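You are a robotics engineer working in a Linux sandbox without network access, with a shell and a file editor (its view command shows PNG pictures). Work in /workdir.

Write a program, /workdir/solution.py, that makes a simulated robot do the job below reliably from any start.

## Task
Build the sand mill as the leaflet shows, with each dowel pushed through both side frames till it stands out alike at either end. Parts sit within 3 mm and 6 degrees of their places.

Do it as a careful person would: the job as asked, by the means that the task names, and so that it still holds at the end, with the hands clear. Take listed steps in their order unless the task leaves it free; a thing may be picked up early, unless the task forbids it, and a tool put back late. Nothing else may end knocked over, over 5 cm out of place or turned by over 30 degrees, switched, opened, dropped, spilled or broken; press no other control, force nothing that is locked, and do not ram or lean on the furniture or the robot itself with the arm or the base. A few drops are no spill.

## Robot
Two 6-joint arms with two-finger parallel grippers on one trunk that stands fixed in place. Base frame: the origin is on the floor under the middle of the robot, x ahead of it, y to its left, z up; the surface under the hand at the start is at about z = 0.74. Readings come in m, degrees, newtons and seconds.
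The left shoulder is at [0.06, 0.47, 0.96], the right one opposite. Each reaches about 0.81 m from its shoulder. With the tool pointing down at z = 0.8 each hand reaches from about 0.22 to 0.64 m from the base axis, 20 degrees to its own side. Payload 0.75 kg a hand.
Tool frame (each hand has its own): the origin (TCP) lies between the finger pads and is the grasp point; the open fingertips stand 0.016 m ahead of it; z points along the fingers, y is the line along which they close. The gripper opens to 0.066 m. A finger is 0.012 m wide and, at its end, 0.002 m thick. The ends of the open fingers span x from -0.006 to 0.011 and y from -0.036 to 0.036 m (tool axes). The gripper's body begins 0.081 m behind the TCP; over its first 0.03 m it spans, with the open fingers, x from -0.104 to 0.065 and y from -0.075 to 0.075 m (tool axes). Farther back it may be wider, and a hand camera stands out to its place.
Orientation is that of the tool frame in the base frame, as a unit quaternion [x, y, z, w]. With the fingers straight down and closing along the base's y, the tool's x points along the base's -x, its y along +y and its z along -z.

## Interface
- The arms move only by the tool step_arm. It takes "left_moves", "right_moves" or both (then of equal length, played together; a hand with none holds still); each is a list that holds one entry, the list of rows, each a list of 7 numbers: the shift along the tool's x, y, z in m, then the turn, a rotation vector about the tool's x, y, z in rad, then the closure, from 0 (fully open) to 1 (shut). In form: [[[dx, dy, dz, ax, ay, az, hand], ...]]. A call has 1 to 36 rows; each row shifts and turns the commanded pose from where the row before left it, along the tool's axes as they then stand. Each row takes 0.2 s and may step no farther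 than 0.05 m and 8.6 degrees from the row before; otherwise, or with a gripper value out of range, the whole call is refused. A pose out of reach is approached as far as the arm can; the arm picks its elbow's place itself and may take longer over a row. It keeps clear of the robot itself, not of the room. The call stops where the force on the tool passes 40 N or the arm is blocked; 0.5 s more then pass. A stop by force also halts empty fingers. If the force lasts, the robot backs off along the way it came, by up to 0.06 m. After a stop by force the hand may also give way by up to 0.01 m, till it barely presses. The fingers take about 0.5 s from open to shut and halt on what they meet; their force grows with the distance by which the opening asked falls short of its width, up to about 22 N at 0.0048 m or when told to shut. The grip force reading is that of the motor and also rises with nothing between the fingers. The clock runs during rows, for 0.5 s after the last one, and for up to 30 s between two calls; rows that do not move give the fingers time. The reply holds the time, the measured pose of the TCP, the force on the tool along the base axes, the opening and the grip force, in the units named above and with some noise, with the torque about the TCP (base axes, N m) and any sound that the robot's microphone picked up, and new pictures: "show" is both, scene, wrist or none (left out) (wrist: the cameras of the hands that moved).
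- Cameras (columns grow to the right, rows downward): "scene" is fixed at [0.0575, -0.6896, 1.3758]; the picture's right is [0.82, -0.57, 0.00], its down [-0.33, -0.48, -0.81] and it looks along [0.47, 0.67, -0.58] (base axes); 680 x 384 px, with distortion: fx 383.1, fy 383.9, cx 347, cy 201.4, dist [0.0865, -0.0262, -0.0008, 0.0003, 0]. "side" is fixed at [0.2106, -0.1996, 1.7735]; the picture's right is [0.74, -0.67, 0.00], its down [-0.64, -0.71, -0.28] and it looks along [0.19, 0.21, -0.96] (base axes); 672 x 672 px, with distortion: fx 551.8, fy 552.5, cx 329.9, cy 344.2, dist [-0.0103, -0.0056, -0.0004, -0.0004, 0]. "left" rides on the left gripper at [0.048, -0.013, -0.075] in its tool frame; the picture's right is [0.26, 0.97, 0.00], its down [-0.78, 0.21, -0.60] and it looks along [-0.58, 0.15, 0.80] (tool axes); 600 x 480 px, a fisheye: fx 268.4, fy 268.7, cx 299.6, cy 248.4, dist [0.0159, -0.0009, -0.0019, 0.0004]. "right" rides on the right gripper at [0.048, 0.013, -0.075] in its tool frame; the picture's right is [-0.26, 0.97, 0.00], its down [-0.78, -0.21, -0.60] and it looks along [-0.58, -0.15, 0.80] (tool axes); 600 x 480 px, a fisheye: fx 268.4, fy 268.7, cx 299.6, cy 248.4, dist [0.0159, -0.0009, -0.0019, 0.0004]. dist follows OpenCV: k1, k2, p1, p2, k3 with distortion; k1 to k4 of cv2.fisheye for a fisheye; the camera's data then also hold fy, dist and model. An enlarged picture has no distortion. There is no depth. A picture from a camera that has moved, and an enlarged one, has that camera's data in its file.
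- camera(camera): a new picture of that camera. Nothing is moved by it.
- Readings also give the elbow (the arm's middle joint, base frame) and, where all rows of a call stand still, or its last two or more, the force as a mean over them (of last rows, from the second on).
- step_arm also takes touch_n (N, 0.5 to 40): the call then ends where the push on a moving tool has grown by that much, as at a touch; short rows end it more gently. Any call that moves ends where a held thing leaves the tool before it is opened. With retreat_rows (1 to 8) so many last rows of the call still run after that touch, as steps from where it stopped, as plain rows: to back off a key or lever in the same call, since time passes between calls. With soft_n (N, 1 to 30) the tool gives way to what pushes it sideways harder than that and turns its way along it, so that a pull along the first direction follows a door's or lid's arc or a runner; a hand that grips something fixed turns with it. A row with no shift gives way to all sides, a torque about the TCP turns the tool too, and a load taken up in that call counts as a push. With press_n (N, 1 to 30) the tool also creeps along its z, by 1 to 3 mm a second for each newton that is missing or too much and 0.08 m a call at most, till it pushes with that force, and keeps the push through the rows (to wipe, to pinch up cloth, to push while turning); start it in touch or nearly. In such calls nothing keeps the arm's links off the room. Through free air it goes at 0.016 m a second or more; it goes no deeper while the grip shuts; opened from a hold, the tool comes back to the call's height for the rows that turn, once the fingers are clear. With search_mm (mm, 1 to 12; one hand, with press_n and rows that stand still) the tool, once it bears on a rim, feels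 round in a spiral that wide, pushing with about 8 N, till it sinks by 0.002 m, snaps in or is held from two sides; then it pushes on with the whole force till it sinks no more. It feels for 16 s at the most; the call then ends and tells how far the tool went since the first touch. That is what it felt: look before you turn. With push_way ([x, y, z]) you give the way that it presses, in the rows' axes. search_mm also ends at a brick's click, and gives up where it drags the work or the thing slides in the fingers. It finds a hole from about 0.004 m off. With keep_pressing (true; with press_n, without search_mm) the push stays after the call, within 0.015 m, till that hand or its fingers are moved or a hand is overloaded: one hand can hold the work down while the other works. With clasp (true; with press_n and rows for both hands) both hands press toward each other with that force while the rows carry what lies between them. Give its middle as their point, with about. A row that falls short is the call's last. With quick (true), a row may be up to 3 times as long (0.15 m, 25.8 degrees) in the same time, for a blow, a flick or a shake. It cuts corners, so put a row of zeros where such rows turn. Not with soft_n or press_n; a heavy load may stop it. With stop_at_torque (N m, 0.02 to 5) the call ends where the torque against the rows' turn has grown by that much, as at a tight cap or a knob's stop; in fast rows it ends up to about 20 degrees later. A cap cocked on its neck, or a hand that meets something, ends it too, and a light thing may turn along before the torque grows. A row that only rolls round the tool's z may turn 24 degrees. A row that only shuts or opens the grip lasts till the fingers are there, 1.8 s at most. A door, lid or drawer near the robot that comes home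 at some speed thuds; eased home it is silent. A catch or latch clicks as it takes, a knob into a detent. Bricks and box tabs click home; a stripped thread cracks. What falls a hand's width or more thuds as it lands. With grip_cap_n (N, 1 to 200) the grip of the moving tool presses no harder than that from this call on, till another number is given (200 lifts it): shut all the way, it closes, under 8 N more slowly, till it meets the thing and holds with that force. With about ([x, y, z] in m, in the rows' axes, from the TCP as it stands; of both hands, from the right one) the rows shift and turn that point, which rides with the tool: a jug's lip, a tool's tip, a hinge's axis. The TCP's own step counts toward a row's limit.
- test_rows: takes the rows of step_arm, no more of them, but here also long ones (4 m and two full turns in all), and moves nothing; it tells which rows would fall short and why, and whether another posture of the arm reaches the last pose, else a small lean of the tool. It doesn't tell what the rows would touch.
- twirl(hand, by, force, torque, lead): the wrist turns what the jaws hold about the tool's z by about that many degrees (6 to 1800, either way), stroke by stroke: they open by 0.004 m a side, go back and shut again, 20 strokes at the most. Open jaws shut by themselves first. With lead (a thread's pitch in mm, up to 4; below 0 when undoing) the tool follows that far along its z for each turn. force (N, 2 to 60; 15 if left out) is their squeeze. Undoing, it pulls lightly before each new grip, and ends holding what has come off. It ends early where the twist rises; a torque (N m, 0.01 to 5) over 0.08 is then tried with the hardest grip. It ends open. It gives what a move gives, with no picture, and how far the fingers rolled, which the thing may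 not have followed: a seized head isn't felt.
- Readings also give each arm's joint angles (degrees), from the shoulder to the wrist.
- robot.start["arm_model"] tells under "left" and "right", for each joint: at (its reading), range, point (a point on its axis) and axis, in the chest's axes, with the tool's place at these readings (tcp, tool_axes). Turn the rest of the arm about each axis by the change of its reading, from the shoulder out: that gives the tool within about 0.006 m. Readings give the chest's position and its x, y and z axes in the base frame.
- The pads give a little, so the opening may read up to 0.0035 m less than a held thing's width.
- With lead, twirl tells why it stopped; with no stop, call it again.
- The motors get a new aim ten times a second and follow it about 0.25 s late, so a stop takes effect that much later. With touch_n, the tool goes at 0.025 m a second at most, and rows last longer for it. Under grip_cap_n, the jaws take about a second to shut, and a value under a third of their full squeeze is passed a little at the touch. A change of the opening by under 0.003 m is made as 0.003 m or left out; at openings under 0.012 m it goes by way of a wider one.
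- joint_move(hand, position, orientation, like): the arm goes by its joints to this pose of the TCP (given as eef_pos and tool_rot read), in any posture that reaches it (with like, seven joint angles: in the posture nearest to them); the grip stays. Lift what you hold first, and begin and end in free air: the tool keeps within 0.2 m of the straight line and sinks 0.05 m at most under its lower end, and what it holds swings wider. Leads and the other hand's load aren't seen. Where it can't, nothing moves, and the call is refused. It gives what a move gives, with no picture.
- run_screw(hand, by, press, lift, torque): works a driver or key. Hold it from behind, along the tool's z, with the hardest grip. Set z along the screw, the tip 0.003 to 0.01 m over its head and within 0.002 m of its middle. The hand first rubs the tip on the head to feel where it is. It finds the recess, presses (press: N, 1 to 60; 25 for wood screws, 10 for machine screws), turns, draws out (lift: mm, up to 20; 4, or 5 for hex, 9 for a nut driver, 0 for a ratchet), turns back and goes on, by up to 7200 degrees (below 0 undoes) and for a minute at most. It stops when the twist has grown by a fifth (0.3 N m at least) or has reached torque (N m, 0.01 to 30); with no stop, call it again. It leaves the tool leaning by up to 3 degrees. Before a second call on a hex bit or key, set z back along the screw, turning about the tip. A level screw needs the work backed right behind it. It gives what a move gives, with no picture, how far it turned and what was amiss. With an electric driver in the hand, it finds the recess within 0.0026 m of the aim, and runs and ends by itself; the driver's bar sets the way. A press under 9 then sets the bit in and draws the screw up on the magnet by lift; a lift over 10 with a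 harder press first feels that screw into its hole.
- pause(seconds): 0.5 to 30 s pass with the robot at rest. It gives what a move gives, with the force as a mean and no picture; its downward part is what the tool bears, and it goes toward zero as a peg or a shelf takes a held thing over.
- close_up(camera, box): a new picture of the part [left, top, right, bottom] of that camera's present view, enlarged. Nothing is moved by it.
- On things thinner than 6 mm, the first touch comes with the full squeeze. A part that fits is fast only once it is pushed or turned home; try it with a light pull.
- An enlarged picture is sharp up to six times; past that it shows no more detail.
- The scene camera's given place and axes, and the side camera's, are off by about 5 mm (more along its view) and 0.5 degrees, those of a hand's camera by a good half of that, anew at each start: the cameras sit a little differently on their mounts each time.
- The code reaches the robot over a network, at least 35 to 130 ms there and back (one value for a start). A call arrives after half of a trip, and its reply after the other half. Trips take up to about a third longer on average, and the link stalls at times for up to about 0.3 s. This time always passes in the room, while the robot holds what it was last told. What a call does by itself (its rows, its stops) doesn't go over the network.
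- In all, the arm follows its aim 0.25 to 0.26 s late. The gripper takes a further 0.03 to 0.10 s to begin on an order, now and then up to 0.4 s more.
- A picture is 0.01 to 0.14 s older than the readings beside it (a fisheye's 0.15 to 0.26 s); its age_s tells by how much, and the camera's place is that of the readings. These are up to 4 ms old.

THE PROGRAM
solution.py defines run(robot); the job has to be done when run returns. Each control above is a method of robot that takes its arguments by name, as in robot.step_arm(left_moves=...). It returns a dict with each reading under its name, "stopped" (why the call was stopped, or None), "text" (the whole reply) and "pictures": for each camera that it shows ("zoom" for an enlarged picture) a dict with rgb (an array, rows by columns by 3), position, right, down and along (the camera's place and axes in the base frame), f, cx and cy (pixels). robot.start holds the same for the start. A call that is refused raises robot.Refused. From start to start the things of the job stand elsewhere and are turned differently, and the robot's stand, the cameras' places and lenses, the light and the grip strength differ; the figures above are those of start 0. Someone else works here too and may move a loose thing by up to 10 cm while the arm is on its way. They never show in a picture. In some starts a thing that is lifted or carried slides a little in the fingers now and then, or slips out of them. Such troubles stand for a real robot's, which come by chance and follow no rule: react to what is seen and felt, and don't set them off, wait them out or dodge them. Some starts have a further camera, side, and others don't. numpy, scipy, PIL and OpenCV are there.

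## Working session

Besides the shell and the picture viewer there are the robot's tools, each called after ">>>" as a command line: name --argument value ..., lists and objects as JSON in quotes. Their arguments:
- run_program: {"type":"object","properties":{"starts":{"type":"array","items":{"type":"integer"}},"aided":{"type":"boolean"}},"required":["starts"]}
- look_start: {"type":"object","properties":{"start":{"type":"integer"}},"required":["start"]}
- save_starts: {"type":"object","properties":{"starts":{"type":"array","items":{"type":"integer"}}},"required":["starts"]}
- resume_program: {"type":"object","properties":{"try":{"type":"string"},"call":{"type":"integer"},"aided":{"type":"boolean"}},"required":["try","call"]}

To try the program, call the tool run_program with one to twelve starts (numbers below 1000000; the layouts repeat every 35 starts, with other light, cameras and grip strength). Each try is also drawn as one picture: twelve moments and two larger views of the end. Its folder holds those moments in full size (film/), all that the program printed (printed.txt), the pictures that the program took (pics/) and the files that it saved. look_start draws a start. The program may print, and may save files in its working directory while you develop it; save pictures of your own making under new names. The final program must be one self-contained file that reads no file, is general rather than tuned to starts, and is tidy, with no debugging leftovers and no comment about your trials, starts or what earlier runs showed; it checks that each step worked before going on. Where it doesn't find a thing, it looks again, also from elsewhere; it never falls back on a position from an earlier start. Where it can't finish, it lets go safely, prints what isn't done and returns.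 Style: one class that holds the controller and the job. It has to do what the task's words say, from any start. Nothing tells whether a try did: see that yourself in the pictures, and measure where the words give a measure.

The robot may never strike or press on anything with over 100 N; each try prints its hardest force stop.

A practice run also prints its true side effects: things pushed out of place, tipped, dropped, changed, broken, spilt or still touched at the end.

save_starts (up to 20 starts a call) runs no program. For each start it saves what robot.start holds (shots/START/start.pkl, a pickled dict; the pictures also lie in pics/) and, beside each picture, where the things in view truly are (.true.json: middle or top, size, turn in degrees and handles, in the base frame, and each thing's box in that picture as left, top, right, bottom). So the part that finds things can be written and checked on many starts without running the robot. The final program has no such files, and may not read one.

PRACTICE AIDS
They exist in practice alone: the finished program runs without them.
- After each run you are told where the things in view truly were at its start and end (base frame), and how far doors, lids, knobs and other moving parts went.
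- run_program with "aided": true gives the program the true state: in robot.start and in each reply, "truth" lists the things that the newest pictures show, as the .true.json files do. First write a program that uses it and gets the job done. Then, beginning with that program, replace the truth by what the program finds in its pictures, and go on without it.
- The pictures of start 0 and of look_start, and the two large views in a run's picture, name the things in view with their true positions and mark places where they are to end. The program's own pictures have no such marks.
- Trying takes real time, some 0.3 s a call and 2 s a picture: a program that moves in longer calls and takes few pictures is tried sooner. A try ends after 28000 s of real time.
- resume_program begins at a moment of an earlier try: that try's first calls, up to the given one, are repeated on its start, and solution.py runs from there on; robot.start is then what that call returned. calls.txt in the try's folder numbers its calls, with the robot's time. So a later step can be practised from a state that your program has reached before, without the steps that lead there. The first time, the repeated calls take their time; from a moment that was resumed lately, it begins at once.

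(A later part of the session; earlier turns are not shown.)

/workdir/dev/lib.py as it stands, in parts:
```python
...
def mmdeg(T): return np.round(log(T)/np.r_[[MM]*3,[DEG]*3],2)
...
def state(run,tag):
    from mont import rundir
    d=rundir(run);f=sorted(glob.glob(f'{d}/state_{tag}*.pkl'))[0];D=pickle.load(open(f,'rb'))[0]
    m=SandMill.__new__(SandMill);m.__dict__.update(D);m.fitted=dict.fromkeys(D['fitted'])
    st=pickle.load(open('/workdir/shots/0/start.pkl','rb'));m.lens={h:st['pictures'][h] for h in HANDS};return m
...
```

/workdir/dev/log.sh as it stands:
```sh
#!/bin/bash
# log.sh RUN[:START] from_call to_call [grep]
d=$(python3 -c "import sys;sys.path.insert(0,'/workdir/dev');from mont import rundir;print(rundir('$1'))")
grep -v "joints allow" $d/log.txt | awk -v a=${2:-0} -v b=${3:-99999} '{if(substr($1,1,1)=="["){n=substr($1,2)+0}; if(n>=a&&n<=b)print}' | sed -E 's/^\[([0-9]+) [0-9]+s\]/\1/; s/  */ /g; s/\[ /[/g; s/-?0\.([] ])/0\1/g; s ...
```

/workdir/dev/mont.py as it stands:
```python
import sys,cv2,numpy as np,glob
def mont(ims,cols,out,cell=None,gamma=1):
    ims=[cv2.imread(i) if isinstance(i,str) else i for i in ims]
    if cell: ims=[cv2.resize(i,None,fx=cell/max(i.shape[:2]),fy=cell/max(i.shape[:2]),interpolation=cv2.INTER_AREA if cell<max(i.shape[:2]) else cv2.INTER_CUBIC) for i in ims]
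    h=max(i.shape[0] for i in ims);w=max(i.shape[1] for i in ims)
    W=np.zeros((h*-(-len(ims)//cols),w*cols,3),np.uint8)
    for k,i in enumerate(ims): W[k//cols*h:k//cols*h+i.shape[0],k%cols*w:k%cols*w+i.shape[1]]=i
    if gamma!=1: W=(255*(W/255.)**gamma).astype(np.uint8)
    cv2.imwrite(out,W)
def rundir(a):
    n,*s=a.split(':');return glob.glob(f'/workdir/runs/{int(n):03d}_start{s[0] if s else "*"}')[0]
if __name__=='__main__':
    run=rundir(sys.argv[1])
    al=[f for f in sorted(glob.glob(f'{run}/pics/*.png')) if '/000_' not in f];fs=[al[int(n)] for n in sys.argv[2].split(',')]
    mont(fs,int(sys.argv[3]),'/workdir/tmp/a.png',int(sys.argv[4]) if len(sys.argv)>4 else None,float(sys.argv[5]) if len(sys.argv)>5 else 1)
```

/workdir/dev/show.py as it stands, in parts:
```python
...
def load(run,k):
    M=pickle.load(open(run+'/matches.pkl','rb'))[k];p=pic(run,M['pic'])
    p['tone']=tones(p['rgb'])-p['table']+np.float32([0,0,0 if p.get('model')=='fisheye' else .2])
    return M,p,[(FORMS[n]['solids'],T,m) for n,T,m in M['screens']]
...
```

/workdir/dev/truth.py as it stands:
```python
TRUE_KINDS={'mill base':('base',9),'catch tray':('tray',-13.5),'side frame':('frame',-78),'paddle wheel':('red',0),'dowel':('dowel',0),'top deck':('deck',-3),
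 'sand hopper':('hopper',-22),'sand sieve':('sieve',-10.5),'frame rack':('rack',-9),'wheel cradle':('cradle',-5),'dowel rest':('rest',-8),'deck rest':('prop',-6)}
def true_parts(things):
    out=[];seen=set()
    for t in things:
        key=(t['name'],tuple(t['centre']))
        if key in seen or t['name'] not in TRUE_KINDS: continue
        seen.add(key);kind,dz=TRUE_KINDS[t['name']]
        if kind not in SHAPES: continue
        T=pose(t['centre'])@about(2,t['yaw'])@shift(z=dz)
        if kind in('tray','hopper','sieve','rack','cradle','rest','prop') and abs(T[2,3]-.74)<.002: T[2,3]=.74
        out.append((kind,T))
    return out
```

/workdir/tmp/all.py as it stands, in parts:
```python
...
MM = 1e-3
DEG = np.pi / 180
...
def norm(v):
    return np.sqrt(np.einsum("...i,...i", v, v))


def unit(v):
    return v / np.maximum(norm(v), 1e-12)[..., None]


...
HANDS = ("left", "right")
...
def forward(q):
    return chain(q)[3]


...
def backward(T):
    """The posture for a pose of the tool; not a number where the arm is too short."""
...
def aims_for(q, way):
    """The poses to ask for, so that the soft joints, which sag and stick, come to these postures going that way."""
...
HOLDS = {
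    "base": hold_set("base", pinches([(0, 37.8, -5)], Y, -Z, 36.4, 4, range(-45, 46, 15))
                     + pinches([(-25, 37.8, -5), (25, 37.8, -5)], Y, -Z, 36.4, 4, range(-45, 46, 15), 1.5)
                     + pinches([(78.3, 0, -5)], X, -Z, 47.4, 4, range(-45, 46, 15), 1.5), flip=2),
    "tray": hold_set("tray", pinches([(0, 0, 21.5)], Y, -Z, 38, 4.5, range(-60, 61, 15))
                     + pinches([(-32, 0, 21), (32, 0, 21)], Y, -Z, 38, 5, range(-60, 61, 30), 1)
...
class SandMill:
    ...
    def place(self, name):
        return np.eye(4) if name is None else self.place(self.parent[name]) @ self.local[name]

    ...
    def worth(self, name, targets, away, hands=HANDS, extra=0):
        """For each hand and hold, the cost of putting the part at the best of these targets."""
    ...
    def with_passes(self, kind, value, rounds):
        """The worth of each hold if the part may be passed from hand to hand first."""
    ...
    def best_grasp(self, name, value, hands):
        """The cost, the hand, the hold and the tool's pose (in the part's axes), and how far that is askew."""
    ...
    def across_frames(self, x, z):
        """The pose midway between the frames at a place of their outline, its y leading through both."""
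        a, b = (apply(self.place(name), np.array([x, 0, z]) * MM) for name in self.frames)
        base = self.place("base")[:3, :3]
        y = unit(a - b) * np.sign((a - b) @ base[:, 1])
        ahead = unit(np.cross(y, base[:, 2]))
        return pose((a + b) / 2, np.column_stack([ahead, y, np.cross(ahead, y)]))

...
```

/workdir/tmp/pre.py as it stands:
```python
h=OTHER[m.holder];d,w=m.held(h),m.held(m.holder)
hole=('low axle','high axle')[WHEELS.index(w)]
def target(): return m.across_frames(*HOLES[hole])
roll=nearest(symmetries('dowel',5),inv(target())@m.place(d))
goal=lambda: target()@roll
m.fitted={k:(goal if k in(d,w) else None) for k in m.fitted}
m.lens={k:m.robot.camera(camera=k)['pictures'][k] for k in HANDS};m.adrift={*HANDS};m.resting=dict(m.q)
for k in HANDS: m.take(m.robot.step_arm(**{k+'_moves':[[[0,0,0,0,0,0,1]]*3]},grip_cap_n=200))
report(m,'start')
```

```bash
cd /workdir && W=150 dev/log.sh 058:87 380 560 "FED|ENTERED|SETBACK|braced"; cat > tmp/s13.py <<'E'
def say(*a): pass
exec(open('/workdir/dev/lib.py').read())
np.set_printoptions(precision=1,suppress=True,linewidth=200)
m=state('058:87','1048_seat')
print('base',mmdeg(m.place('base')),'deck',mmdeg(m.place('deck')))
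T=m.across_frames(0,140)
for lab,B in (('now',None),('site',m.site)):
    if B is not None: m.local['base']=B;T=m.across_frames(0,140)
    v=m.worth('deck',T[None],47*MM*Z);print(lab,{h:v[h] for h in HANDS})
    a=m.with_passes('deck',v,2);print('ahead',a)
    print(m.best_grasp('deck',a,HANDS)[:3])
z={h:np.zeros(len(HOLDS['deck']['cost'])) for h in HANDS}
for h in HANDS: print(h,m.best_grasp('deck',z,[h])[:3])
E
export OMP_NUM_THREADS=1 OPENBLAS_NUM_THREADS=1; ls runs/058_start87/*.pkl | tr '\n' ' '; python3 tmp/s13.py
```

```text
384 FED 0 0 left 47.1 [0.3 -66.6 -1. 1.4 -0.1] [0.7 -1.6 0.2] [0 -0.2] [415.2 121.5 -15.1]
387 FED 0 0 left 43.6 [0.4 -62.9 -1.2 1.9 0 ] [0.8 -1.7 0.4] [-0.1 -0.5] [415.3 121.6 -15.1]
390 FED 0 0 left 40.4 [0.5 -59.5 -1.3 2.4 0.4] [0.4 -2.2 0.8] [-0.1 -0.7] [415.4 121.4 -15.1]
393 FED 0 0 left 37.4 [0.7 -57.1 -1.5 3. 0.8] [0.9 -1.2 1.1] [-0.1 0.4] [415.8 121.4 -15. ]
396 FED 0 0 left 35.6 [0.7 -56.1 -1.4 3.2 0.7] [0.9 -0.6 0.9] [-0.3 1.7] [417.2 121.7 -14.6]
399 FED 0 1 left 34.2 [0.5 -55.2 -1.2 2.7 0.7] [0.9 0 1. ] [-0.2 2.5] [418.5 122.3 -14.4]
407 FED 1 0 left 34.9 [0.3 -55.4 0.1 0.3 0.2] [0.4 -0.6 0.9] [-0.4 1.6] [418.7 122.2 -14.3]
410 FED 2 0 left 33.6 [0.4 -54.5 0.1 0.7 0.2] [1. 0.1 0.7] [0.4 3.1] [419.6 122.7 -14.1]
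413 FED 0 1 left 32.7 [0.7 -53.5 -0.1 1.2 0.8] [0.8 0.1 0.9] [0.5 3.2] [420.8 123.8 -13.8]
423 FED 1 0 left 32.3 [0.2 -53.1 0.1 0.2 -0.3] [1. -0.4 0.2] [-0.3 2.1] [421.3 124.1 -13.6]
426 FED 2 0 left 31.1 [0.3 -52.2 0.1 0.6 -0.2] [1.1 0.2 0.4] [0 3.2] [422.9 125.1 -13. ]
429 FED 0 1 left 30.5 [0.4 -51.6 0 0.8 0.3] [1. 0.2 0.6] [-0.3 2.9] [424.9 127.1 -12.6]
437 FED 1 0 left 30.1 [0.3 -51. 0.5 -0.1 0.1] [0.8 0.1 1. ] [-0.4 2.5] [425.3 127.2 -12.5]
440 FED 2 0 left 25.6 [0 -45.4 -0.2 0.4 0.7] [0 -0.9 1. ] [-0.4 0.4] [425.1 127.4 -12.7]
443 FED 0 0 left 21.1 [-0.1 -40.9 -0.3 0.8 0.6] [0 -1. 1.2] [-0.4 0.2] [425.1 127.4 -12.7]
446 FED 0 0 left 16.5 [-0.1 -36.1 -0.3 1.2 0.6] [0 -1. 1.3] [-0.3 0 ] [425.1 127.5 -12.8]
449 FED 0 0 left 11.2 [-0.2 -30.9 -0.2 1. 0.7] [0 -1.2 1.4] [-0.3 0 ] [425.1 127.4 -12.8]
452 FED 0 0 left 6.2 [-0.1 -25.9 0 1.2 0.8] [0 -1.2 1.4] [-0.4 0.1] [425.2 127.4 -12.8]
455 FED 0 0 left 5.7 [-0.1 -23.6 0 1. 0.8] [0.1 -2.9 1.4] [3.4 0.2] [425.3 127.6 -12.7]
458 FED 1 1 left 4.4 [-0.1 -20.8 0 1.4 -0.4] [0.4 -2.7 1.5] [2.4 -3.5] [426.2 130.3 -11.7]
469 FED 0 0 left 3.9 [0 -22. 0.1 0.1 0 ] [-0.1 -3.2 0.7] [3.2 0.4] [427.2 130.8 -11.5]
469 SETBACK ("the dowel 1 doesn't go through",) ['assemble', 'g', 'g', 'axle', 'g', 'push_home'] 
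520 FED 0 0 left 5.3 [0.4 -23.6 -0.1 -0.2 0.1] [-0.3 0.1 0.1] [4.2 1.7] [428.9 133.3 -10.9]
523 FED 0 1 left -0.2 [0.2 -20.8 0 0.5 0 ] [-0.7 0.2 0.5] [0.7 3.5] [430.5 134.9 -10.7]
533 braced [0.4 1.3 0.7 -0.1 0.1 0 ] lean [(0.1), (0.6)]
538 FED 0 0 left 21.2 [0.1 -21.2 -0.1 0.1 0.7] None [-0.7 -0.6] [434.1 140.7 -11.1]
541 FED 1 1 left 20.3 [0.2 -20.3 0.1 0.6 1.2] None [-1.7 -1.4] [436.9 145.2 -11.8]
548 FED 2 0 left 19.7 [0.2 -19.7 0 -0.2 0.5] None [-2.7 -2.4] [438.4 147. -12.4]
551 FED 0 1 left 18.7 [0.3 -18.7 -0.1 0 0.7] None [-2.8 -2.4] [440.3 149.5 -12.9]
551 SETBACK ("the dowel 1 doesn't go home",) ['g', 'g', 'recover', 'g', 'settle', 'g', 'resume', 'g', 'push_home'] 
runs/058_start87/matches.pkl runs/058_start87/pics.pkl runs/058_start87/servo.pkl runs/058_start87/state_1048_axle.pkl runs/058_start87/state_1048_seat.pkl runs/058_start87/state_1073_recover.pkl runs/058_start87/state_1073_seat.pkl runs/058_start87/state_1093_recover.pkl runs/058_start87/state_1093_seat.pkl runs/058_start87/state_1115_recover.pkl runs/058_start87/state_1115_seat.pkl runs/058_start87/state_1137_recover.pkl runs/058_start87/state_1137_seat.pkl runs/058_start87/state_1159_recover.pkl runs/058_start87/state_1159_seat.pkl runs/058_start87/state_1181_recover.pkl runs/058_start87/state_1181_seat.pkl runs/058_start87/state_118_seat.pkl runs/058_start87/state_1203_recover.pkl runs/058_start87/state_1203_seat.pkl runs/058_start87/state_166_seat.pkl runs/058_start87/state_20_survey.pkl runs/058_start87/state_236_seat.pkl runs/058_start87/state_23_place_base.pkl runs/058_start87/state_39_recover.pkl runs/058_start87/state_469_axle.pkl runs/058_start87/state_551_recover.pkl runs/058_start87/state_64_place_base.pkl runs/058_start87/state_757_recover.pkl runs/058_start87/state_832_axle.pkl runs/058_start87/state_851_recover.pkl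 base [444.7 171.6 758.6   0.4   0.2 -19.9] deck [ 676.  -152.2  751.5   -0.3    0.7  -66.8]
now {'left': array([0.7, 0.7, 0.1, 0.1, 0. , 0.2, 0. , 0.4, 0.2, 0.5, inf, inf, inf, inf, 1.6, 1.6, 1.1, 1.1, 1. , 1.1, 1. , 1.3, 1. , 1.4, inf, inf, inf, inf, inf, 1.7, 1.1, 1.1, 1. , 1.2, 1. , 1.4, inf, inf,
       inf, inf, inf, inf, 2. , 2.2, 2. , 2.5, 2.3, 2.8, 2. , 2. , 2. , 2.2, inf, 2.8, inf, inf, inf, inf, inf, inf, 4. , 4.3, 4. , 4.4, 4. , 4.4]), 'right': array([inf, inf, inf, inf, inf, inf, inf, inf, inf, inf, inf, inf, inf, inf, inf, inf, inf, inf, inf, inf, inf, inf, inf, inf, inf, inf, inf, inf, inf, inf, inf, inf, inf, inf, inf, inf, inf, inf,
       inf, inf, inf, inf, inf, inf, inf, inf, inf, inf, inf, inf, inf, inf, inf, inf, inf, inf, inf, inf, inf, inf, inf, inf, inf, inf, inf, inf])}
ahead {'left': array([ 0.7,  0.7,  0.1,  0.1,  0. ,  0.2,  0. ,  0.4,  0.2,  0.5,  inf,  inf,  inf,  inf,  1.6,  1.6,  1.1,  1.1,  1. ,  1.1,  1. ,  1.3,  1. ,  1.4, 18.6, 18.4,  inf, 18.8, 18.8,  1.7,  1.1,  1.1,
        1. ,  1.2,  1. ,  1.4, 14.4, 18. , 14.3, 18. , 14.3, 14.3,  2. ,  2.2,  2. ,  2.5,  2.3,  2.8,  2. ,  2. ,  2. ,  2.2,  inf,  2.8, 16.6, 16.7,  inf,  inf, 17.4, 17.2,  4. ,  4.3,  4. ,  4.4,
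        4. ,  4.4]), 'right': array([ inf,  inf,  inf,  inf,  inf,  inf,  inf,  inf,  inf,  inf,  inf,  inf,  inf,  inf,  8. ,  inf,  inf,  inf,  inf,  inf,  inf,  inf,  inf,  inf,  inf,  inf,  inf,  inf,  inf,  inf,  inf,  inf,
        inf,  inf,  8.4,  inf,  8. ,  inf,  7.6,  8. ,  7.4,  7.4,  inf,  inf,  inf,  inf,  inf,  inf,  inf,  inf,  inf,  inf,  inf,  inf, 10.3, 10.4,  inf,  inf, 10.4, 10.3,  inf,  inf,  inf,  inf,
       11.5,  inf])}
(inf, None, None)
site {'left': array([0.2, 0.2, 0.1, 0.1, 0. , 0. , 0. , 0. , 0.1, 0.1, inf, inf, inf, inf, 1.2, 1.2, 1.1, 1.1, 1. , 1. , 1. , 1. , 1. , 1.1, inf, inf, inf, inf, inf, 1.2, 1.1, 1.1, 1. , 1. , 1. , 1. , inf, inf,
       inf, inf, inf, inf, 2. , 2. , 2. , 2. , 2.1, 2.2, 2. , 2. , 2. , 2. , inf, 2.5, inf, inf, inf, inf, inf, inf, 4. , 4. , 4. , 4. , 4. , 4. ]), 'right': array([inf, inf, inf, inf, inf, inf, inf, inf, inf, inf, inf, inf, inf, inf, inf, inf, inf, inf, inf, inf, inf, inf, inf, inf, inf, inf, inf, inf, inf, inf, inf, inf, inf, inf, inf, inf, inf, inf,
       inf, inf, inf, inf, inf, inf, inf, inf, inf, inf, inf, inf, inf, inf, inf, inf, inf, inf, inf, inf, inf, inf, inf, inf, inf, inf, inf, inf])}
ahead {'left': array([ 0.2,  0.2,  0.1,  0.1,  0. ,  0. ,  0. ,  0. ,  0.1,  0.1,  inf,  inf,  inf,  inf,  1.2,  1.2,  1.1,  1.1,  1. ,  1. ,  1. ,  1. ,  1. ,  1.1, 18.6, 18.4,  inf, 18.8, 18.8,  1.2,  1.1,  1.1,
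        1. ,  1. ,  1. ,  1. , 14.4, 18. , 14.3, 18. , 14.3, 14.3,  2. ,  2. ,  2. ,  2. ,  2.1,  2.2,  2. ,  2. ,  2. ,  2. ,  inf,  2.5, 16.6, 16.7,  inf,  inf, 17.4, 17.2,  4. ,  4. ,  4. ,  4. ,
        4. ,  4. ]), 'right': array([ inf,  inf,  inf,  inf,  inf,  inf,  inf,  inf,  inf,  inf,  inf,  inf,  inf,  inf,  8. ,  inf,  inf,  inf,  inf,  inf,  inf,  inf,  inf,  inf,  inf,  inf,  inf,  inf,  inf,  inf,  inf,  inf,
        inf,  inf,  8. ,  inf,  7.6,  inf,  7.5,  7.6,  7.4,  7.4,  inf,  inf,  inf,  inf,  inf,  inf,  inf,  inf,  inf,  inf,  inf,  inf, 10.3, 10.4,  inf,  inf, 10.4, 10.3,  inf,  inf,  inf,  inf,
       11.1,  inf])}
(inf, None, None)
left (inf, None, None)
right (np.float64(48.53919287366995), 'right', np.int64(50))
```

```bash
cd /workdir && export OMP_NUM_THREADS=1 OPENBLAS_NUM_THREADS=1; cat src/b_shapes.py | sed -n 95,222p; cat > tmp/s14.py <<'E'
def say(*a): pass
exec(open('/workdir/dev/lib.py').read())
for s in range(35):
    P=true_parts(layout_things(s));o=[]
    for k,T in P:
        if k in HOLDS:
            d=min(norm(T[:2,3]-[.06,y]) for y in(.47,-.47))
            if d>.6: o.append(f'{k} {T[0,3]/MM:.0f},{T[1,3]/MM:.0f} d{d/MM:.0f}')
    print(s,o)
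E
python3 tmp/s14.py
```

```text
def base_shape():
    rim = outline(-102, 102, -56, 56, 10)
    rows = cut_edges(rim, [(0, 1)], 18, TEAL, BROWN, gap=5) + cut_edges(rim, [(-18, -1)], 18, WOOD, BROWN, gap=10)
    rows += cut_edges(window(-54.6, 54.6, -19.6, 19.6), [(0, 1)], 12, TEAL, BROWN, gap=4)
    for x in (-74, 74):
        for y in (-25, 25):
            rows += cut_edges(window(x - 12.15, x + 12.15, y - 3.15, y + 3.15), [(0, 1)], 6, TEAL, BROWN)
    walls = [(-100, 100, 19.6, 55), (-100, 100, -55, -19.6), (54.6, 101, -50, 50), (-101, -54.6, -50, 50)]
    return shape(rows, [block(*w, -18, 0) for w in walls] + [block(-55, 55, -20, 20, -18, -12)])


def tray_shape():
    rim = outline(-54, 54, -19, 19)
    rows = cut_edges(rim, [(26.5, 1)], 26, WHITE, WHITE, width=2.5) + cut_edges(rim, [(1, -1)], 26, WHITE, WHITE, gap=6)
    rows += cut_edges(window(-51.4, 51.4, -16.4, 16.4), [(26.5, 1)], 24, WHITE, WHITE, width=2.5, gap=5)
    rows += [straight_edge((x, y, 0), (x, y, 27), (X * np.sign(x), 30, WHITE), (Y * np.sign(y), 30, WHITE))
             for x, y in rim[:4]]
    walls = [(-54, 54, 16.5, 19), (-54, 54, -19, -16.5), (51.5, 54, -19, 19), (-54, -51.5, -19, 19)]
    return shape(rows, [block(*w, 0, 27) for w in walls] + [block(-54, 54, -19, 19, 0, 2.5)])


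def frame_shape():
    paths = [[(-86, 161), (-86, 140), (-90, 140), (-90, 0), (-86, 0), (-86, -6)],
             [(-62, -6), (-62, 0), (62, 0), (62, -6)],
             [(86, -6), (86, 0), (90, 0), (90, 140), (86, 140), (86, 161)],
             [(62, 161), (62, 140), (58, 140), (58, 66), (-2, 66), (-2, 106), (-58, 106),
              (-58, 140), (-62, 140), (-62, 161)],
             window(-58, 58, 16, 36), window(-58, -14, 48, 76)]
    rows = [r for path in paths for r in cut_edges(path, [(3, 1), (-3, -1)], 6, WOOD, BROWN, gap=4)]
    solids = [block(-58, 58, 0, 16, -3, 3), block(-58, 58, 36, 48, -3, 3), block(-14, 58, 48, 66, -3, 3),
              block(-14, -2, 66, 76, -3, 3), block(-58, -2, 76, 106, -3, 3)]
    for x, height in HOLES.values():
        rows += [round_edge((x, height, 3 * s), 5.15, ((0, s), 6, WOOD), ((-1, 0), 6, BROWN), 16) for s in (1, -1)]
    for x in (-74, 74):
        solids += [block(x - 16, x + 16, 0, 140, -3, 3),
                   np.vstack([block(x - 12, x + 12, -6, 161, -3, 3), block(x - 9, x + 9, -11, 167, -1, 1)])]
        for end, up in ((167.2, 1), (-11.5, -1)):
            rows += [straight_edge((x - 9, end, s), (x + 9, end, s), (unit(Z * 3 * s + Y * up), 6, WOOD),
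                                   (Y * up, 2, WOOD)) for s in (1, -1)]
    return shape(rows, solids, stand=UPRIGHT)


def deck_shape():
    pad = outline(54, 94, -36, 36, 5)
    half = [(54, -27)] + pad[12:16] + pad[:12] + [(54, 27), (-54, 27)]
    rows = []
    for s in (1, -1):
        path = [(s * x, s * y) for x, y in half]
        rows += cut_edges(path, [(6, 1)], 6, BLUE, BROWN, gap=4) + cut_edges(path, [(0, -1)], 6, WOOD, BROWN, gap=8)
        for y in (-25, 25):
            rows += cut_edges(window(74 * s - 12.2, 74 * s + 12.2, y - 3.2, y + 3.2), [(6, 1)], 6, BLUE, BROWN, 7)
    rows.append(round_edge((-14, 0, 6), 17.2, ((0, 1), 9, BLUE), ((-1, 0), 6, BROWN), 32))
    pieces = [(-55, 55, 17, 27), (-55, 55, -27, -17), (-55, -29, -17, 17), (1, 55, -17, 17), (55, 93, -35, 35), (-93, -55, -35, 35)]
    return shape(rows, [block(*piece, 0, 6) for piece in pieces])


def turned_shape(profile, rims, material, solids, stand=np.eye(4), rows=(), bulk=None):
    """A part turned about z. The profile (radius, height) runs up its outside and down its inside."""
    materials = np.broadcast_to(material, len(profile) - 1)
    faces = [((z1 - z0, r0 - r1), np.hypot(r1 - r0, z1 - z0) + 8 * (r0 != r1 and z0 != z1), m)
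             for (r0, z0), (r1, z1), m in zip(profile, profile[1:], materials)]
    rows = list(rows) + [round_edge((0, 0, profile[k][1]), profile[k][0], faces[k - 1], faces[k],
                                    max(20, int(1.6 * profile[k][0]))) for k in rims]
    cones = [(*a, *b, m) for a, b, m in zip(profile, profile[1:], materials) if b[1] > a[1] + 2]
    return shape(rows, solids, cones, stand, bulk, rounded=True)


def dowel_shape():
    profile = [(0, -48), (3.4, -48), (5, -45.4), (5, 45.4), (3.4, 48), (0, 48)]
    materials = [END_GRAIN, END_GRAIN, BEECH, END_GRAIN, END_GRAIN]
    return turned_shape(profile, (1, 2, 3, 4), materials, [turned(*profile[1:5], sides=8)], UPRIGHT)


def hopper_shape():
    profile = [(0, 0), (16, 0), (17, 2), (17, 12), (20, 12), (27, 28), (27, 44), (24, 44), (24, 28)]
    return turned_shape(profile, (1, 6, 7), ORANGE, [turned(*profile[1:4]), turned(*profile[4:7], sides=16)])


def sieve_shape():
    profile = [(0, 0), (22.1, 0), (23.7, 2.5), (23.7, 7), (27, 7), (27, 21), (24, 21), (24, 9)]
    return turned_shape(profile, (1, 4, 5, 6), GREEN, [turned(*profile[1:4]), turned(*profile[4:6], sides=16)])


def wheel_shape(colour):
    """Eight paddles on a hub. The clear discs beside them hardly show in a picture."""
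    rows, hub = [], turned((10, -20), (10, 20), sides=8)
    solids = [hub]
    for k in range(8):
        out, across = spin(2, 45 * k * DEG)[:, :2].T
        for s in (1, -1):
            flank, tip = (across * s, 15, colour), (out, 2, colour)
            inner, outer = 13 * out + 1.1 * s * across, 27.7 * out + 1.1 * s * across
            rows.append(straight_edge(outer - 17 * Z, outer + 17 * Z, flank, tip, 4))
            rows += [straight_edge(inner + 17 * e * Z, outer + 17 * e * Z, flank, (e * Z, 2, colour), 4) for e in (1, -1)]
        solids.append(block(0, 27.7, -1.1, 1.1, -17, 17) @ spin(2, 45 * k * DEG).T)
    profile = [(5.5, -18), (7, -20), (10, -20), (10, 20), (7, 20), (5.5, 18)]
    wheel = turned_shape(profile, (1, 2, 3, 4), colour, solids, UPRIGHT, rows, [hub, turned((28, -19), (28, 19))])
    return dict(wheel, pane=np.array([17, 2, 28]) * MM)


def board_shape(length, width, thick, radius, height):
    rim = outline(-length / 2, length / 2, -width / 2, width / 2, radius)
    rows = cut_edges(rim, [(thick, 1), (0, -1)], thick, WOOD, BROWN, gap=6)
    return shape(rows, [block(1 - length / 2, length / 2 - 1, 1 - width / 2, width / 2 - 1, 0, thick)],
                 bulk=[block(-length / 2, length / 2, -width / 2, width / 2, 0, height)])


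def rest_shape():
    """The dowels' rest: a board between two notched rails."""
    rails = [(-90, 90, 25, 31), (-90, 90, -31, -25)]
    return shape([], [block(-88, 88, -25, 25, 0, 4)] + [block(*rail, 0, 9) for rail in rails],
                 bulk=[block(-88, 88, -25, 25, 0, 4)] + [block(*rail, 0, 16) for rail in rails])


def leaflet_shape():
    rows = cut_edges(outline(0, 350, -206.5, 206.5), [(0, 1)], 1, WHITE, WHITE, width=20, gap=12)
    return shape(rows, [block(0, 350, -206, 206, -30, 0)], stand=about(1, -43))


WHEELS = ("yellow", "red")
HOLES = {"low axle": (24, 54), "high axle": (-26, 94), "low pin": (74, 151.8), "high pin": (-74, 151.8)}
SHAPES = {"base": base_shape(), "tray": tray_shape(), "frame": frame_shape(), "deck": deck_shape(),
          "dowel": dowel_shape(), "hopper": hopper_shape(), "sieve": sieve_shape(),
          "yellow": wheel_shape(YELLOW), "red": wheel_shape(RED), "rack": board_shape(196, 96, 18, 8, 18),
          "cradle": board_shape(160, 60, 4, 5, 10), "rest": rest_shape(), "leaflet": leaflet_shape(),
          "prop": shape([], [block(-60, 60, -25, 25, 0, 11)])}
0 ['red 666,-186 d669', 'sieve 670,255 d647']
1 ['base 551,55 d643', 'deck 605,-207 d605']
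2 []
3 ['red 568,-96 d631']
4 ['base 623,-89 d680', 'red 651,-254 d629']
5 ['base 588,122 d632', 'frame 663,421 d605', 'deck 624,-98 d676']
6 []
7 ['red 609,155 d633']
8 ['tray 620,70 d688', 'hopper 748,259 d720']
9 ['base 587,-33 d685', 'deck 656,-248 d636', 'sieve 671,275 d641']
10 ['frame 534,60 d627']
11 []
12 ['red 543,15 d664']
13 ['base 550,104 d612', 'deck 658,-143 d682', 'sieve 660,311 d621']
14 ['red 655,71 d716', 'deck 618,-237 d605']
15 ['sieve 498,31 d620']
16 ['base 549,29 d658']
17 ['base 459,18 d603', 'red 574,10 d690', 'deck 676,-160 d690', 'hopper 718,297 d680']
18 ['base 546,-9 d670', 'red 632,-222 d623']
19 ['red 586,-111 d637']
20 ['tray 608,103 d660']
21 ['sieve 578,-68 d656']
22 ['base 506,-6 d644', 'red 633,-182 d641']
23 ['tray 621,108 d668', 'red 608,-40 d697', 'red 585,-154 d613']
24 ['frame 660,351 d612', 'hopper 567,122 d615']
25 ['red 536,35 d645']
26 []
27 ['tray 580,92 d643', 'red 568,-51 d659']
28 []
29 ['red 586,-9 d699', 'deck 612,-182 d623']
30 ['red 529,-64 d620', 'deck 688,-145 d707']
31 ['red 602,-17 d706']
32 ['sieve 704,286 d670']
33 ['base 541,109 d601', 'red 539,-61 d630']
34 ['deck 544,-64 d632']
```

```bash
cd /workdir && export OMP_NUM_THREADS=1 OPENBLAS_NUM_THREADS=1; cat > tmp/s15.py <<'E'
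def say(*a): pass
exec(open('/workdir/dev/lib.py').read())
np.set_printoptions(precision=1,suppress=True,linewidth=200)
from mont import rundir
def errs(run,a=0,b=99999):
    S=pickle.load(open(rundir(run)+'/servo.pkl','rb'));out=[]
    for s in S:
        if s['by']=='play' and a<=s['n']<=b:
            A=s['aims'];way=np.clip((A[-2]-A[-3])/(0.05*DEG),-1,1);q=A[-1].copy()
            for _ in range(4): q=q+A[-1]-backward(aims_for(q,way))
            e=(forward(s['q1'])-forward(q))[:3,3]/MM;r=unit(forward(q)[:3,3]*[1,1,0]);t=np.cross(Z,r)
            out.append((s['n'],e@r,e@t,e[2],*way[:3],*((s['q1']-q)/DEG)))
    return np.array(out)
if len(sys.argv)>2:
    for r in errs(sys.argv[1],int(sys.argv[2]),int(sys.argv[3])): print(int(r[0]),'rad,tan,z',r[1:4],'way',r[4:7],'dq',np.round(r[7:],2).tolist())
else:
    for d in sorted(glob.glob('/workdir/runs/05[48]_start*')):
        run=d[-11:].replace('_start',':')
        try: E=errs(run)
        except Exception as e: continue
        if len(E):
            for w1 in(-1,1):
              for w2 in (-1,1):
                k=(E[:,5]*w1>.5)&(E[:,6]*w2>.5)
                if k.sum()>5: print(run,w1,w2,k.sum(),'mean',E[k,1:4].mean(0),'sd',E[k,1:4].std(0))
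E
python3 tmp/s15.py 058:87 378 470; python3 tmp/s15.py
```

```text
382 rad,tan,z [-1.2  1.  -1.3] way [-1.  1. -1.] dq [0.29, -0.2, 0.45, 0.34, -0.72, 0.38]
385 rad,tan,z [-1.7  1.  -1.9] way [-1.  1. -1.] dq [0.34, -0.23, 0.74, 1.08, -0.88, -0.39]
388 rad,tan,z [-2.3  0.6 -2.9] way [-1.  1. -1.] dq [0.13, -0.04, 0.55, 0.36, -0.37, 0.29]
391 rad,tan,z [-2.2  0.5 -3.3] way [-1.  1. -1.] dq [0.18, -0.02, 0.69, 0.95, -0.51, -0.57]
394 rad,tan,z [-2.2 -1.1 -3.4] way [-1.  1. -1.] dq [0.03, -0.02, 0.63, 0.68, -0.58, -0.44]
397 rad,tan,z [-2.4 -0.8 -2.8] way [-1.  1. -1.] dq [0.05, -0.15, 0.61, 0.08, -0.6, -0.05]
400 rad,tan,z [-1.9  1.2 -2.5] way [-1.  1. -1.] dq [0.24, -0.11, 0.55, 0.29, -0.57, 0.14]
405 rad,tan,z [-1.  -1.  -0.4] way [-1.  1. -1.] dq [-0.1, -0.1, 0.31, 0.29, -0.05, -0.57]
408 rad,tan,z [-1.4 -2.  -1.1] way [-1.  1. -1.] dq [-0.17, -0.08, 0.16, -0.59, -0.09, 0.31]
411 rad,tan,z [-1.5 -2.3 -1.4] way [-1.  1. -1.] dq [-0.28, 0.01, 0.22, -0.11, 0.13, -0.49]
414 rad,tan,z [-0.8  0.6 -1. ] way [-1.  1. -1.] dq [0.03, 0.04, -0.04, -0.61, 0.1, 0.14]
421 rad,tan,z [-0.8 -2.  -0.1] way [-1.  1. -1.] dq [-0.23, -0.07, 0.11, -0.17, 0.12, -0.1]
424 rad,tan,z [-0.9 -2.5 -0.7] way [-1.  1. -1.] dq [-0.26, -0.03, 0.21, 0.11, -0.0, -0.59]
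427 rad,tan,z [-0.9 -2.8 -0.8] way [-1.  1. -1.] dq [-0.28, -0.03, 0.19, 0.0, -0.01, -0.61]
430 rad,tan,z [-1.2  0.2  0.2] way [-1.  1. -1.] dq [0.04, -0.26, 0.4, -0.0, -0.16, 0.07]
435 rad,tan,z [-0.1 -1.3  0.1] way [-1.  1. -1.] dq [-0.07, -0.09, 0.08, -0.13, -0.18, -0.45]
438 rad,tan,z [-0.6  0.6 -0.6] way [-1.  1. -1.] dq [0.08, -0.05, 0.12, -0.22, -0.1, -0.12]
441 rad,tan,z [-0.6  0.1 -0.4] way [-1.  1. -1.] dq [0.08, -0.09, 0.04, -0.66, -0.15, 0.45]
444 rad,tan,z [-0.6  0.5 -0.3] way [-1.  1. -1.] dq [0.07, -0.08, 0.14, -0.18, -0.08, 0.46]
447 rad,tan,z [-0.1  0.5 -0.6] way [-1.  1. -1.] dq [0.07, 0.04, -0.03, -0.21, -0.05, 0.16]
450 rad,tan,z [-0.2 -0.  -0.5] way [-1.  1. -1.] dq [0.01, 0.05, -0.12, -0.44, 0.06, 0.29]
453 rad,tan,z [-0.4 -0.3 -0.4] way [-1.  1. -1.] dq [-0.02, 0.02, -0.11, -0.58, 0.12, 0.24]
456 rad,tan,z [-1.  -0.7 -0.2] way [-1.  1. -1.] dq [-0.06, -0.1, 0.01, -0.78, 0.17, 0.55]
459 rad,tan,z [-0.3  0.1 -0.2] way [-1.  1. -1.] dq [0.01, -0.0, -0.05, -0.32, 0.08, 0.22]
467 rad,tan,z [ 0.3 -1.1  0.1] way [-1.  1. -1.] dq [-0.06, 0.05, -0.25, -0.6, 0.07, 0.51]
054:69 1 -1 104 mean [-1.4 -0.4 -0.8] sd [1.6 0.8 1.1]
054:70 -1 1 86 mean [-0.4  1.  -1.5] sd [0.7 1.6 1.6]
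054:71 -1 1 18 mean [-0.6 -0.3  0.3] sd [0.5 0.8 0.3]
054:71 1 -1 52 mean [-0.3 -0.3 -0.7] sd [0.7 0.8 0.5]
054:72 1 -1 86 mean [-1.2 -0.1 -1.1] sd [0.7 0.4 0.6]
054:74 -1 1 51 mean [ 0.1 -0.1 -1. ] sd [0.5 0.7 0.5]
054:74 1 -1 16 mean [ 0.3 -0.7 -0.1] sd [0.5 0.6 0.4]
054:75 -1 -1 16 mean [ 0.2 -0.6 -0.6] sd [0.6 0.4 0.3]
054:75 1 -1 53 mean [-0.4 -0.2 -0.6] sd [0.8 0.4 0.4]
054:77 -1 1 18 mean [-0.7  0.2 -1.4] sd [0.5 0.2 0.4]
054:77 1 -1 97 mean [-1.2 -1.5 -2. ] sd [0.9 1.5 1.7]
058:83 1 -1 63 mean [-0.6 -0.9 -0.7] sd [0.7 1.8 0.8]
058:87 -1 1 18 mean [ 0.4 -0.5 -1.2] sd [0.5 0.4 0.7]
058:87 1 -1 36 mean [-0.9 -0.6 -0.9] sd [0.7 1.2 1. ]
058:88 1 -1 67 mean [-0.  -0.  -0.8] sd [0.5 0.4 0.7]
058:89 -1 1 49 mean [ 0.6 -0.3 -0.6] sd [0.7 0.6 0.6]
058:89 1 -1 21 mean [-1.3 -0.6 -0.7] sd [0.7 0.4 0.3]
058:90 -1 1 64 mean [-0.8  0.6 -0.7] sd [0.5 0.6 0.5]
058:90 1 -1 16 mean [-0.3 -0.4 -0.1] sd [0.2 0.2 0.3]
```

```bash
cd /workdir && grep -n "firm" src/*.py | cut -c1-170; cat dev/sub.py; cat dev/dry.py | head -80; cat tmp/exp.py; cat dev/build.py
```

```text
src/e_core.py:28:        self.adrift, self.firm = {*HANDS}, set()
src/e_core.py:167:        moves, ends, self.firm = {}, {}, self.firm - {*aims}
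src/e_core.py:168:        for hand in (hand for hand in HANDS if hand not in self.firm):
src/e_core.py:185:            self.adrift, self.resting, self.firm = {*HANDS}, dict(self.q), set()
src/e_core.py:234:    def stand_firm(self, hand, T):
src/e_core.py:237:        self.firm.add(hand)
src/h_handle.py:27:        if hand in self.firm or self.held(hand) in self.fitted:
src/i_job.py:172:                self.adrift.update({*HANDS} - self.firm)
src/i_job.py:455:        self.stand_firm(hand, self.place("base") @ tool)
src/k_run.py:77:        self.adrift, self.firm = {*HANDS}, set()
src/k_run.py:135:        self.firm = set()
def sub(f,*pairs):
    s=open(f).read()
    for a,b in zip(pairs[::2],pairs[1::2]):
        assert a in s,(f,a)
        s=s.replace(a,b)
    open(f,'w').write(s)
def cut(f,a,b,new):
    s=open(f).read();i=s.index(a);j=s.index(b,i) if b else len(s)
    open(f,'w').write(s[:i]+new+s[j:])
"""dry.py LAYOUT.. : the whole job with perfect arms and eyes; env DROP=p drops loads at random"""
import os,sys,traceback,collections
LINES=[]
def say(*a): LINES.append(' '.join(map(str,a)))
exec(open('/workdir/dev/lib.py').read())
np.set_printoptions(precision=1,suppress=True)
def status(m): pass
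DROP=float(os.environ.get('DROP',0))
class Robot(FakeRobot):
    class Refused(Exception): pass
    def pause(s,seconds): return None
class Dry(SandMill):
    def init(m,s):
        m.N=collections.Counter();m.rng=np.random.default_rng(s);m.notes=[];m.width={};n={};m.truth={}
        P=true_parts(layout_things(s%35));kinds=[k for k,_ in P]
        if 'rack' not in kinds:
            F=[T for k,T in P if k=='frame'];P.append(('rack',pose(np.r_[(F[0]+F[1])[:2,3]/2,.74],F[0][:3,:3])))
        if 'prop' not in kinds: P.append(('prop',dict(P)['deck']@shift(z=-12)))
        for kind,T in P:
            n[kind]=n.get(kind,0)+1
            if kind=='red': kind=WHEELS[(n[kind]+s)%2]
            m.add(kind+(f' {n[kind]}' if kind in NAMES else ''),None,T,spread(.5,.5),kind)
        pts=np.vstack([apply(m.place(k),SHAPES[m.kind[k]]['points']) for k in m.kind])
        x0=min(.25,pts[:,0].min()-.015);y0=min(-.58,pts[:,1].min()-.03);y1=max(.58,pts[:,1].max()+.03)
        m.table=ConvexHull([(x,y) for x in(x0,.95) for y in(y0,y1)]).equations;m.surveyed=True
        m.add('leaflet',None,shift(pts[:,0].max()/MM+30,m.rng.uniform(-100,100),750),spread(1,1),'leaflet')
        m.reply={h+k:0 for h in HANDS for k in('_ft_force',)}
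        for h in HANDS: m.put(h,PARKED[h])
    def put(m,h,q): m.q[h]=q;m.local[h+' arm']=forward(q)
    def take(m,reply):
        if not hasattr(m,'N'): SandMill.take(m,reply)
    def tick(m,t):
        m.N['t']+=t
        for h in HANDS:
            if m.held(h): m.N['laden']+=t
    def follow(m,hand,path,speed=1.,free=True,stay=False):
        path=np.vstack([m.q[hand],path]);t=pace(path,speed)[-1]*.2+1.4;m.tick(t);name=m.held(hand)
        if name:
            m.N['risk']+=m.load_risk(hand,path).mean()*t
            c=apply(m.tool(hand,path)@m.local[name],SHAPES[m.kind[name]]['points'].mean(0))
            if not within(m.table,c,0).all(): m.notes.append('off:'+name)
            if t>1.9 and m.rng.random()<DROP and m.N['drops']<5 and 'travel' in [f.name for f in traceback.extract_stack()]:
                k=m.rng.integers(len(path));m.put(hand,path[k]);m.drop(hand,name,c[k])
        m.put(hand,path[-1]);m.resting[hand]=path[-1]
    def drop(m,hand,name,c):
        kind=m.kind[name];ways=RESTING[kind][kind in('frame','deck','dowel'):];ways=ways[:1 if kind=='base' else None]
        i=m.rng.integers(len(ways));m.N['drops']+=1;m.notes.append(f'DROP {name}/{i}')
        for k in range(500):
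            T=pose(np.r_[c[:2]+m.rng.normal(0,.02+k*.001,2),TABLE_TOP])@about(2,m.rng.uniform(0,360))@ways[i][0];P=apply(T,SHAPES[kind]['points'])
            if box_gaps(P,boxes_of(m.things([name]))).min()>.004 and within(m.table,P,.01).all(): break
        m.truth[name]=T;say('dropped at',name,mmdeg(T),T[2,:3]);m.opening[hand]=0;raise Setback('the arm stopped: left')
    def find(m,name):
        m.tick(20);m.local[name]=m.truth.pop(name,m.local[name])
    def play(m,h,T): m.put(h,m.joints(h,T[-1]))
    def set_opening(m,hand,opening,rows=2):
        m.tick(.7+.2*rows)
        if opening is not None:
            m.closure[hand]=float(np.clip(1-opening/66,0,1));m.opening[hand]=max(min(opening,66),m.width.get(hand,0)-1 if sys._getframe(1).f_code.co_name=='grip' else 0)
    def grip(m,hand,name,hold,*a):
        m.width[hand]=HOLDS[m.kind[name]]['width'][hold];say('grip',hand,name,hold);m.N['grips']+=1
        if HOLDS[m.kind[name]]['cost'][hold]>=2: m.notes.append(f'{name}#{hold}')
        if m.parent[name] in HANDS: m.notes.append(f'>{name[:2]}{m.place(name)[2,3]/MM-740:.0f}')
        SandMill.grip(m,hand,name,hold,*a)
    def put_aside(m,name,taker=None): m.notes.append('aside:'+name);SandMill.put_aside(m,name,taker)
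    def move(m,name,*a):
        if name=='base': m.notes.append('BASE')
        SandMill.move(m,name,*a);m.local[name][2,3]+=.001
    def enter(m,h,g):
        SandMill.enter(m,h,g);m.notes.append(f'e{m.q[OTHER[h]][2]/DEG:.0f}/{m.q[h][2]/DEG:.0f}')
    def stand_firm(m,*a): pass
    def press(m,*a): pass
    def look(m,hand,*names,**k): m.tick(.3);return [True]*len(names)
    def vagueness(m,name): return 0
    def jostled(m,*a): pass
    def loosen(m,*a): pass
    def learn(m,*a): pass
    def let_go(m,hand,parent,*a,**k):
        name=m.held(hand);SandMill.let_go(m,hand,parent,*a,**k)
        if parent and m.kind[name] not in('dowel',*WHEELS):
            off=log(m.local[name]);m.local[name]=exp(off)
exec(open('/workdir/tmp/pre.py').read())
for k in range(4):
    n=SPY.n;m.pull_out(h);print('pulled',d in m.fitted,SPY.n-n,mmdeg(m.place('base'))[[0,1,5]],np.round([m.lean(f) for f in m.frames],1))
    if abs(m.worst_lean())>2: print('leaning')
    n=SPY.n;m.centre(m.holder,goal);m.enter(h,goal);m.centre(m.holder,goal);print('entered',SPY.n-n)
    if k<3:
        n=SPY.n;ok=m.feed(h,lambda:(6.5-m.depth(d,1)) if k else m.to_go(d)-45,2);print('fed',ok,SPY.n-n,mmdeg(m.place('base'))[[0,1,5]],np.round([m.lean(f) for f in m.frames],1))
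n=SPY.n;m.push_home(h);print('home',SPY.n-n,m.to_go(d),np.round([m.lean(f) for f in m.frames],1))
m.examine(*m.frames,d);status(m);print('home',SPY.n-n,m.to_go(d),np.round([m.lean(f) for f in m.frames],1))
"""build.py [extra dev file]: concatenates src/*.py (and an experiment that overrides run) into solution.py"""
import sys,glob
s=''.join(open(f).read() for f in sorted(glob.glob('/workdir/src/*.py')))
for f in sys.argv[1:]: s+='\n\n'+open(f).read()
open('/workdir/solution.py','w').write(s)
compile(s,'solution.py','exec');print(len(s.splitlines()),'lines')
```

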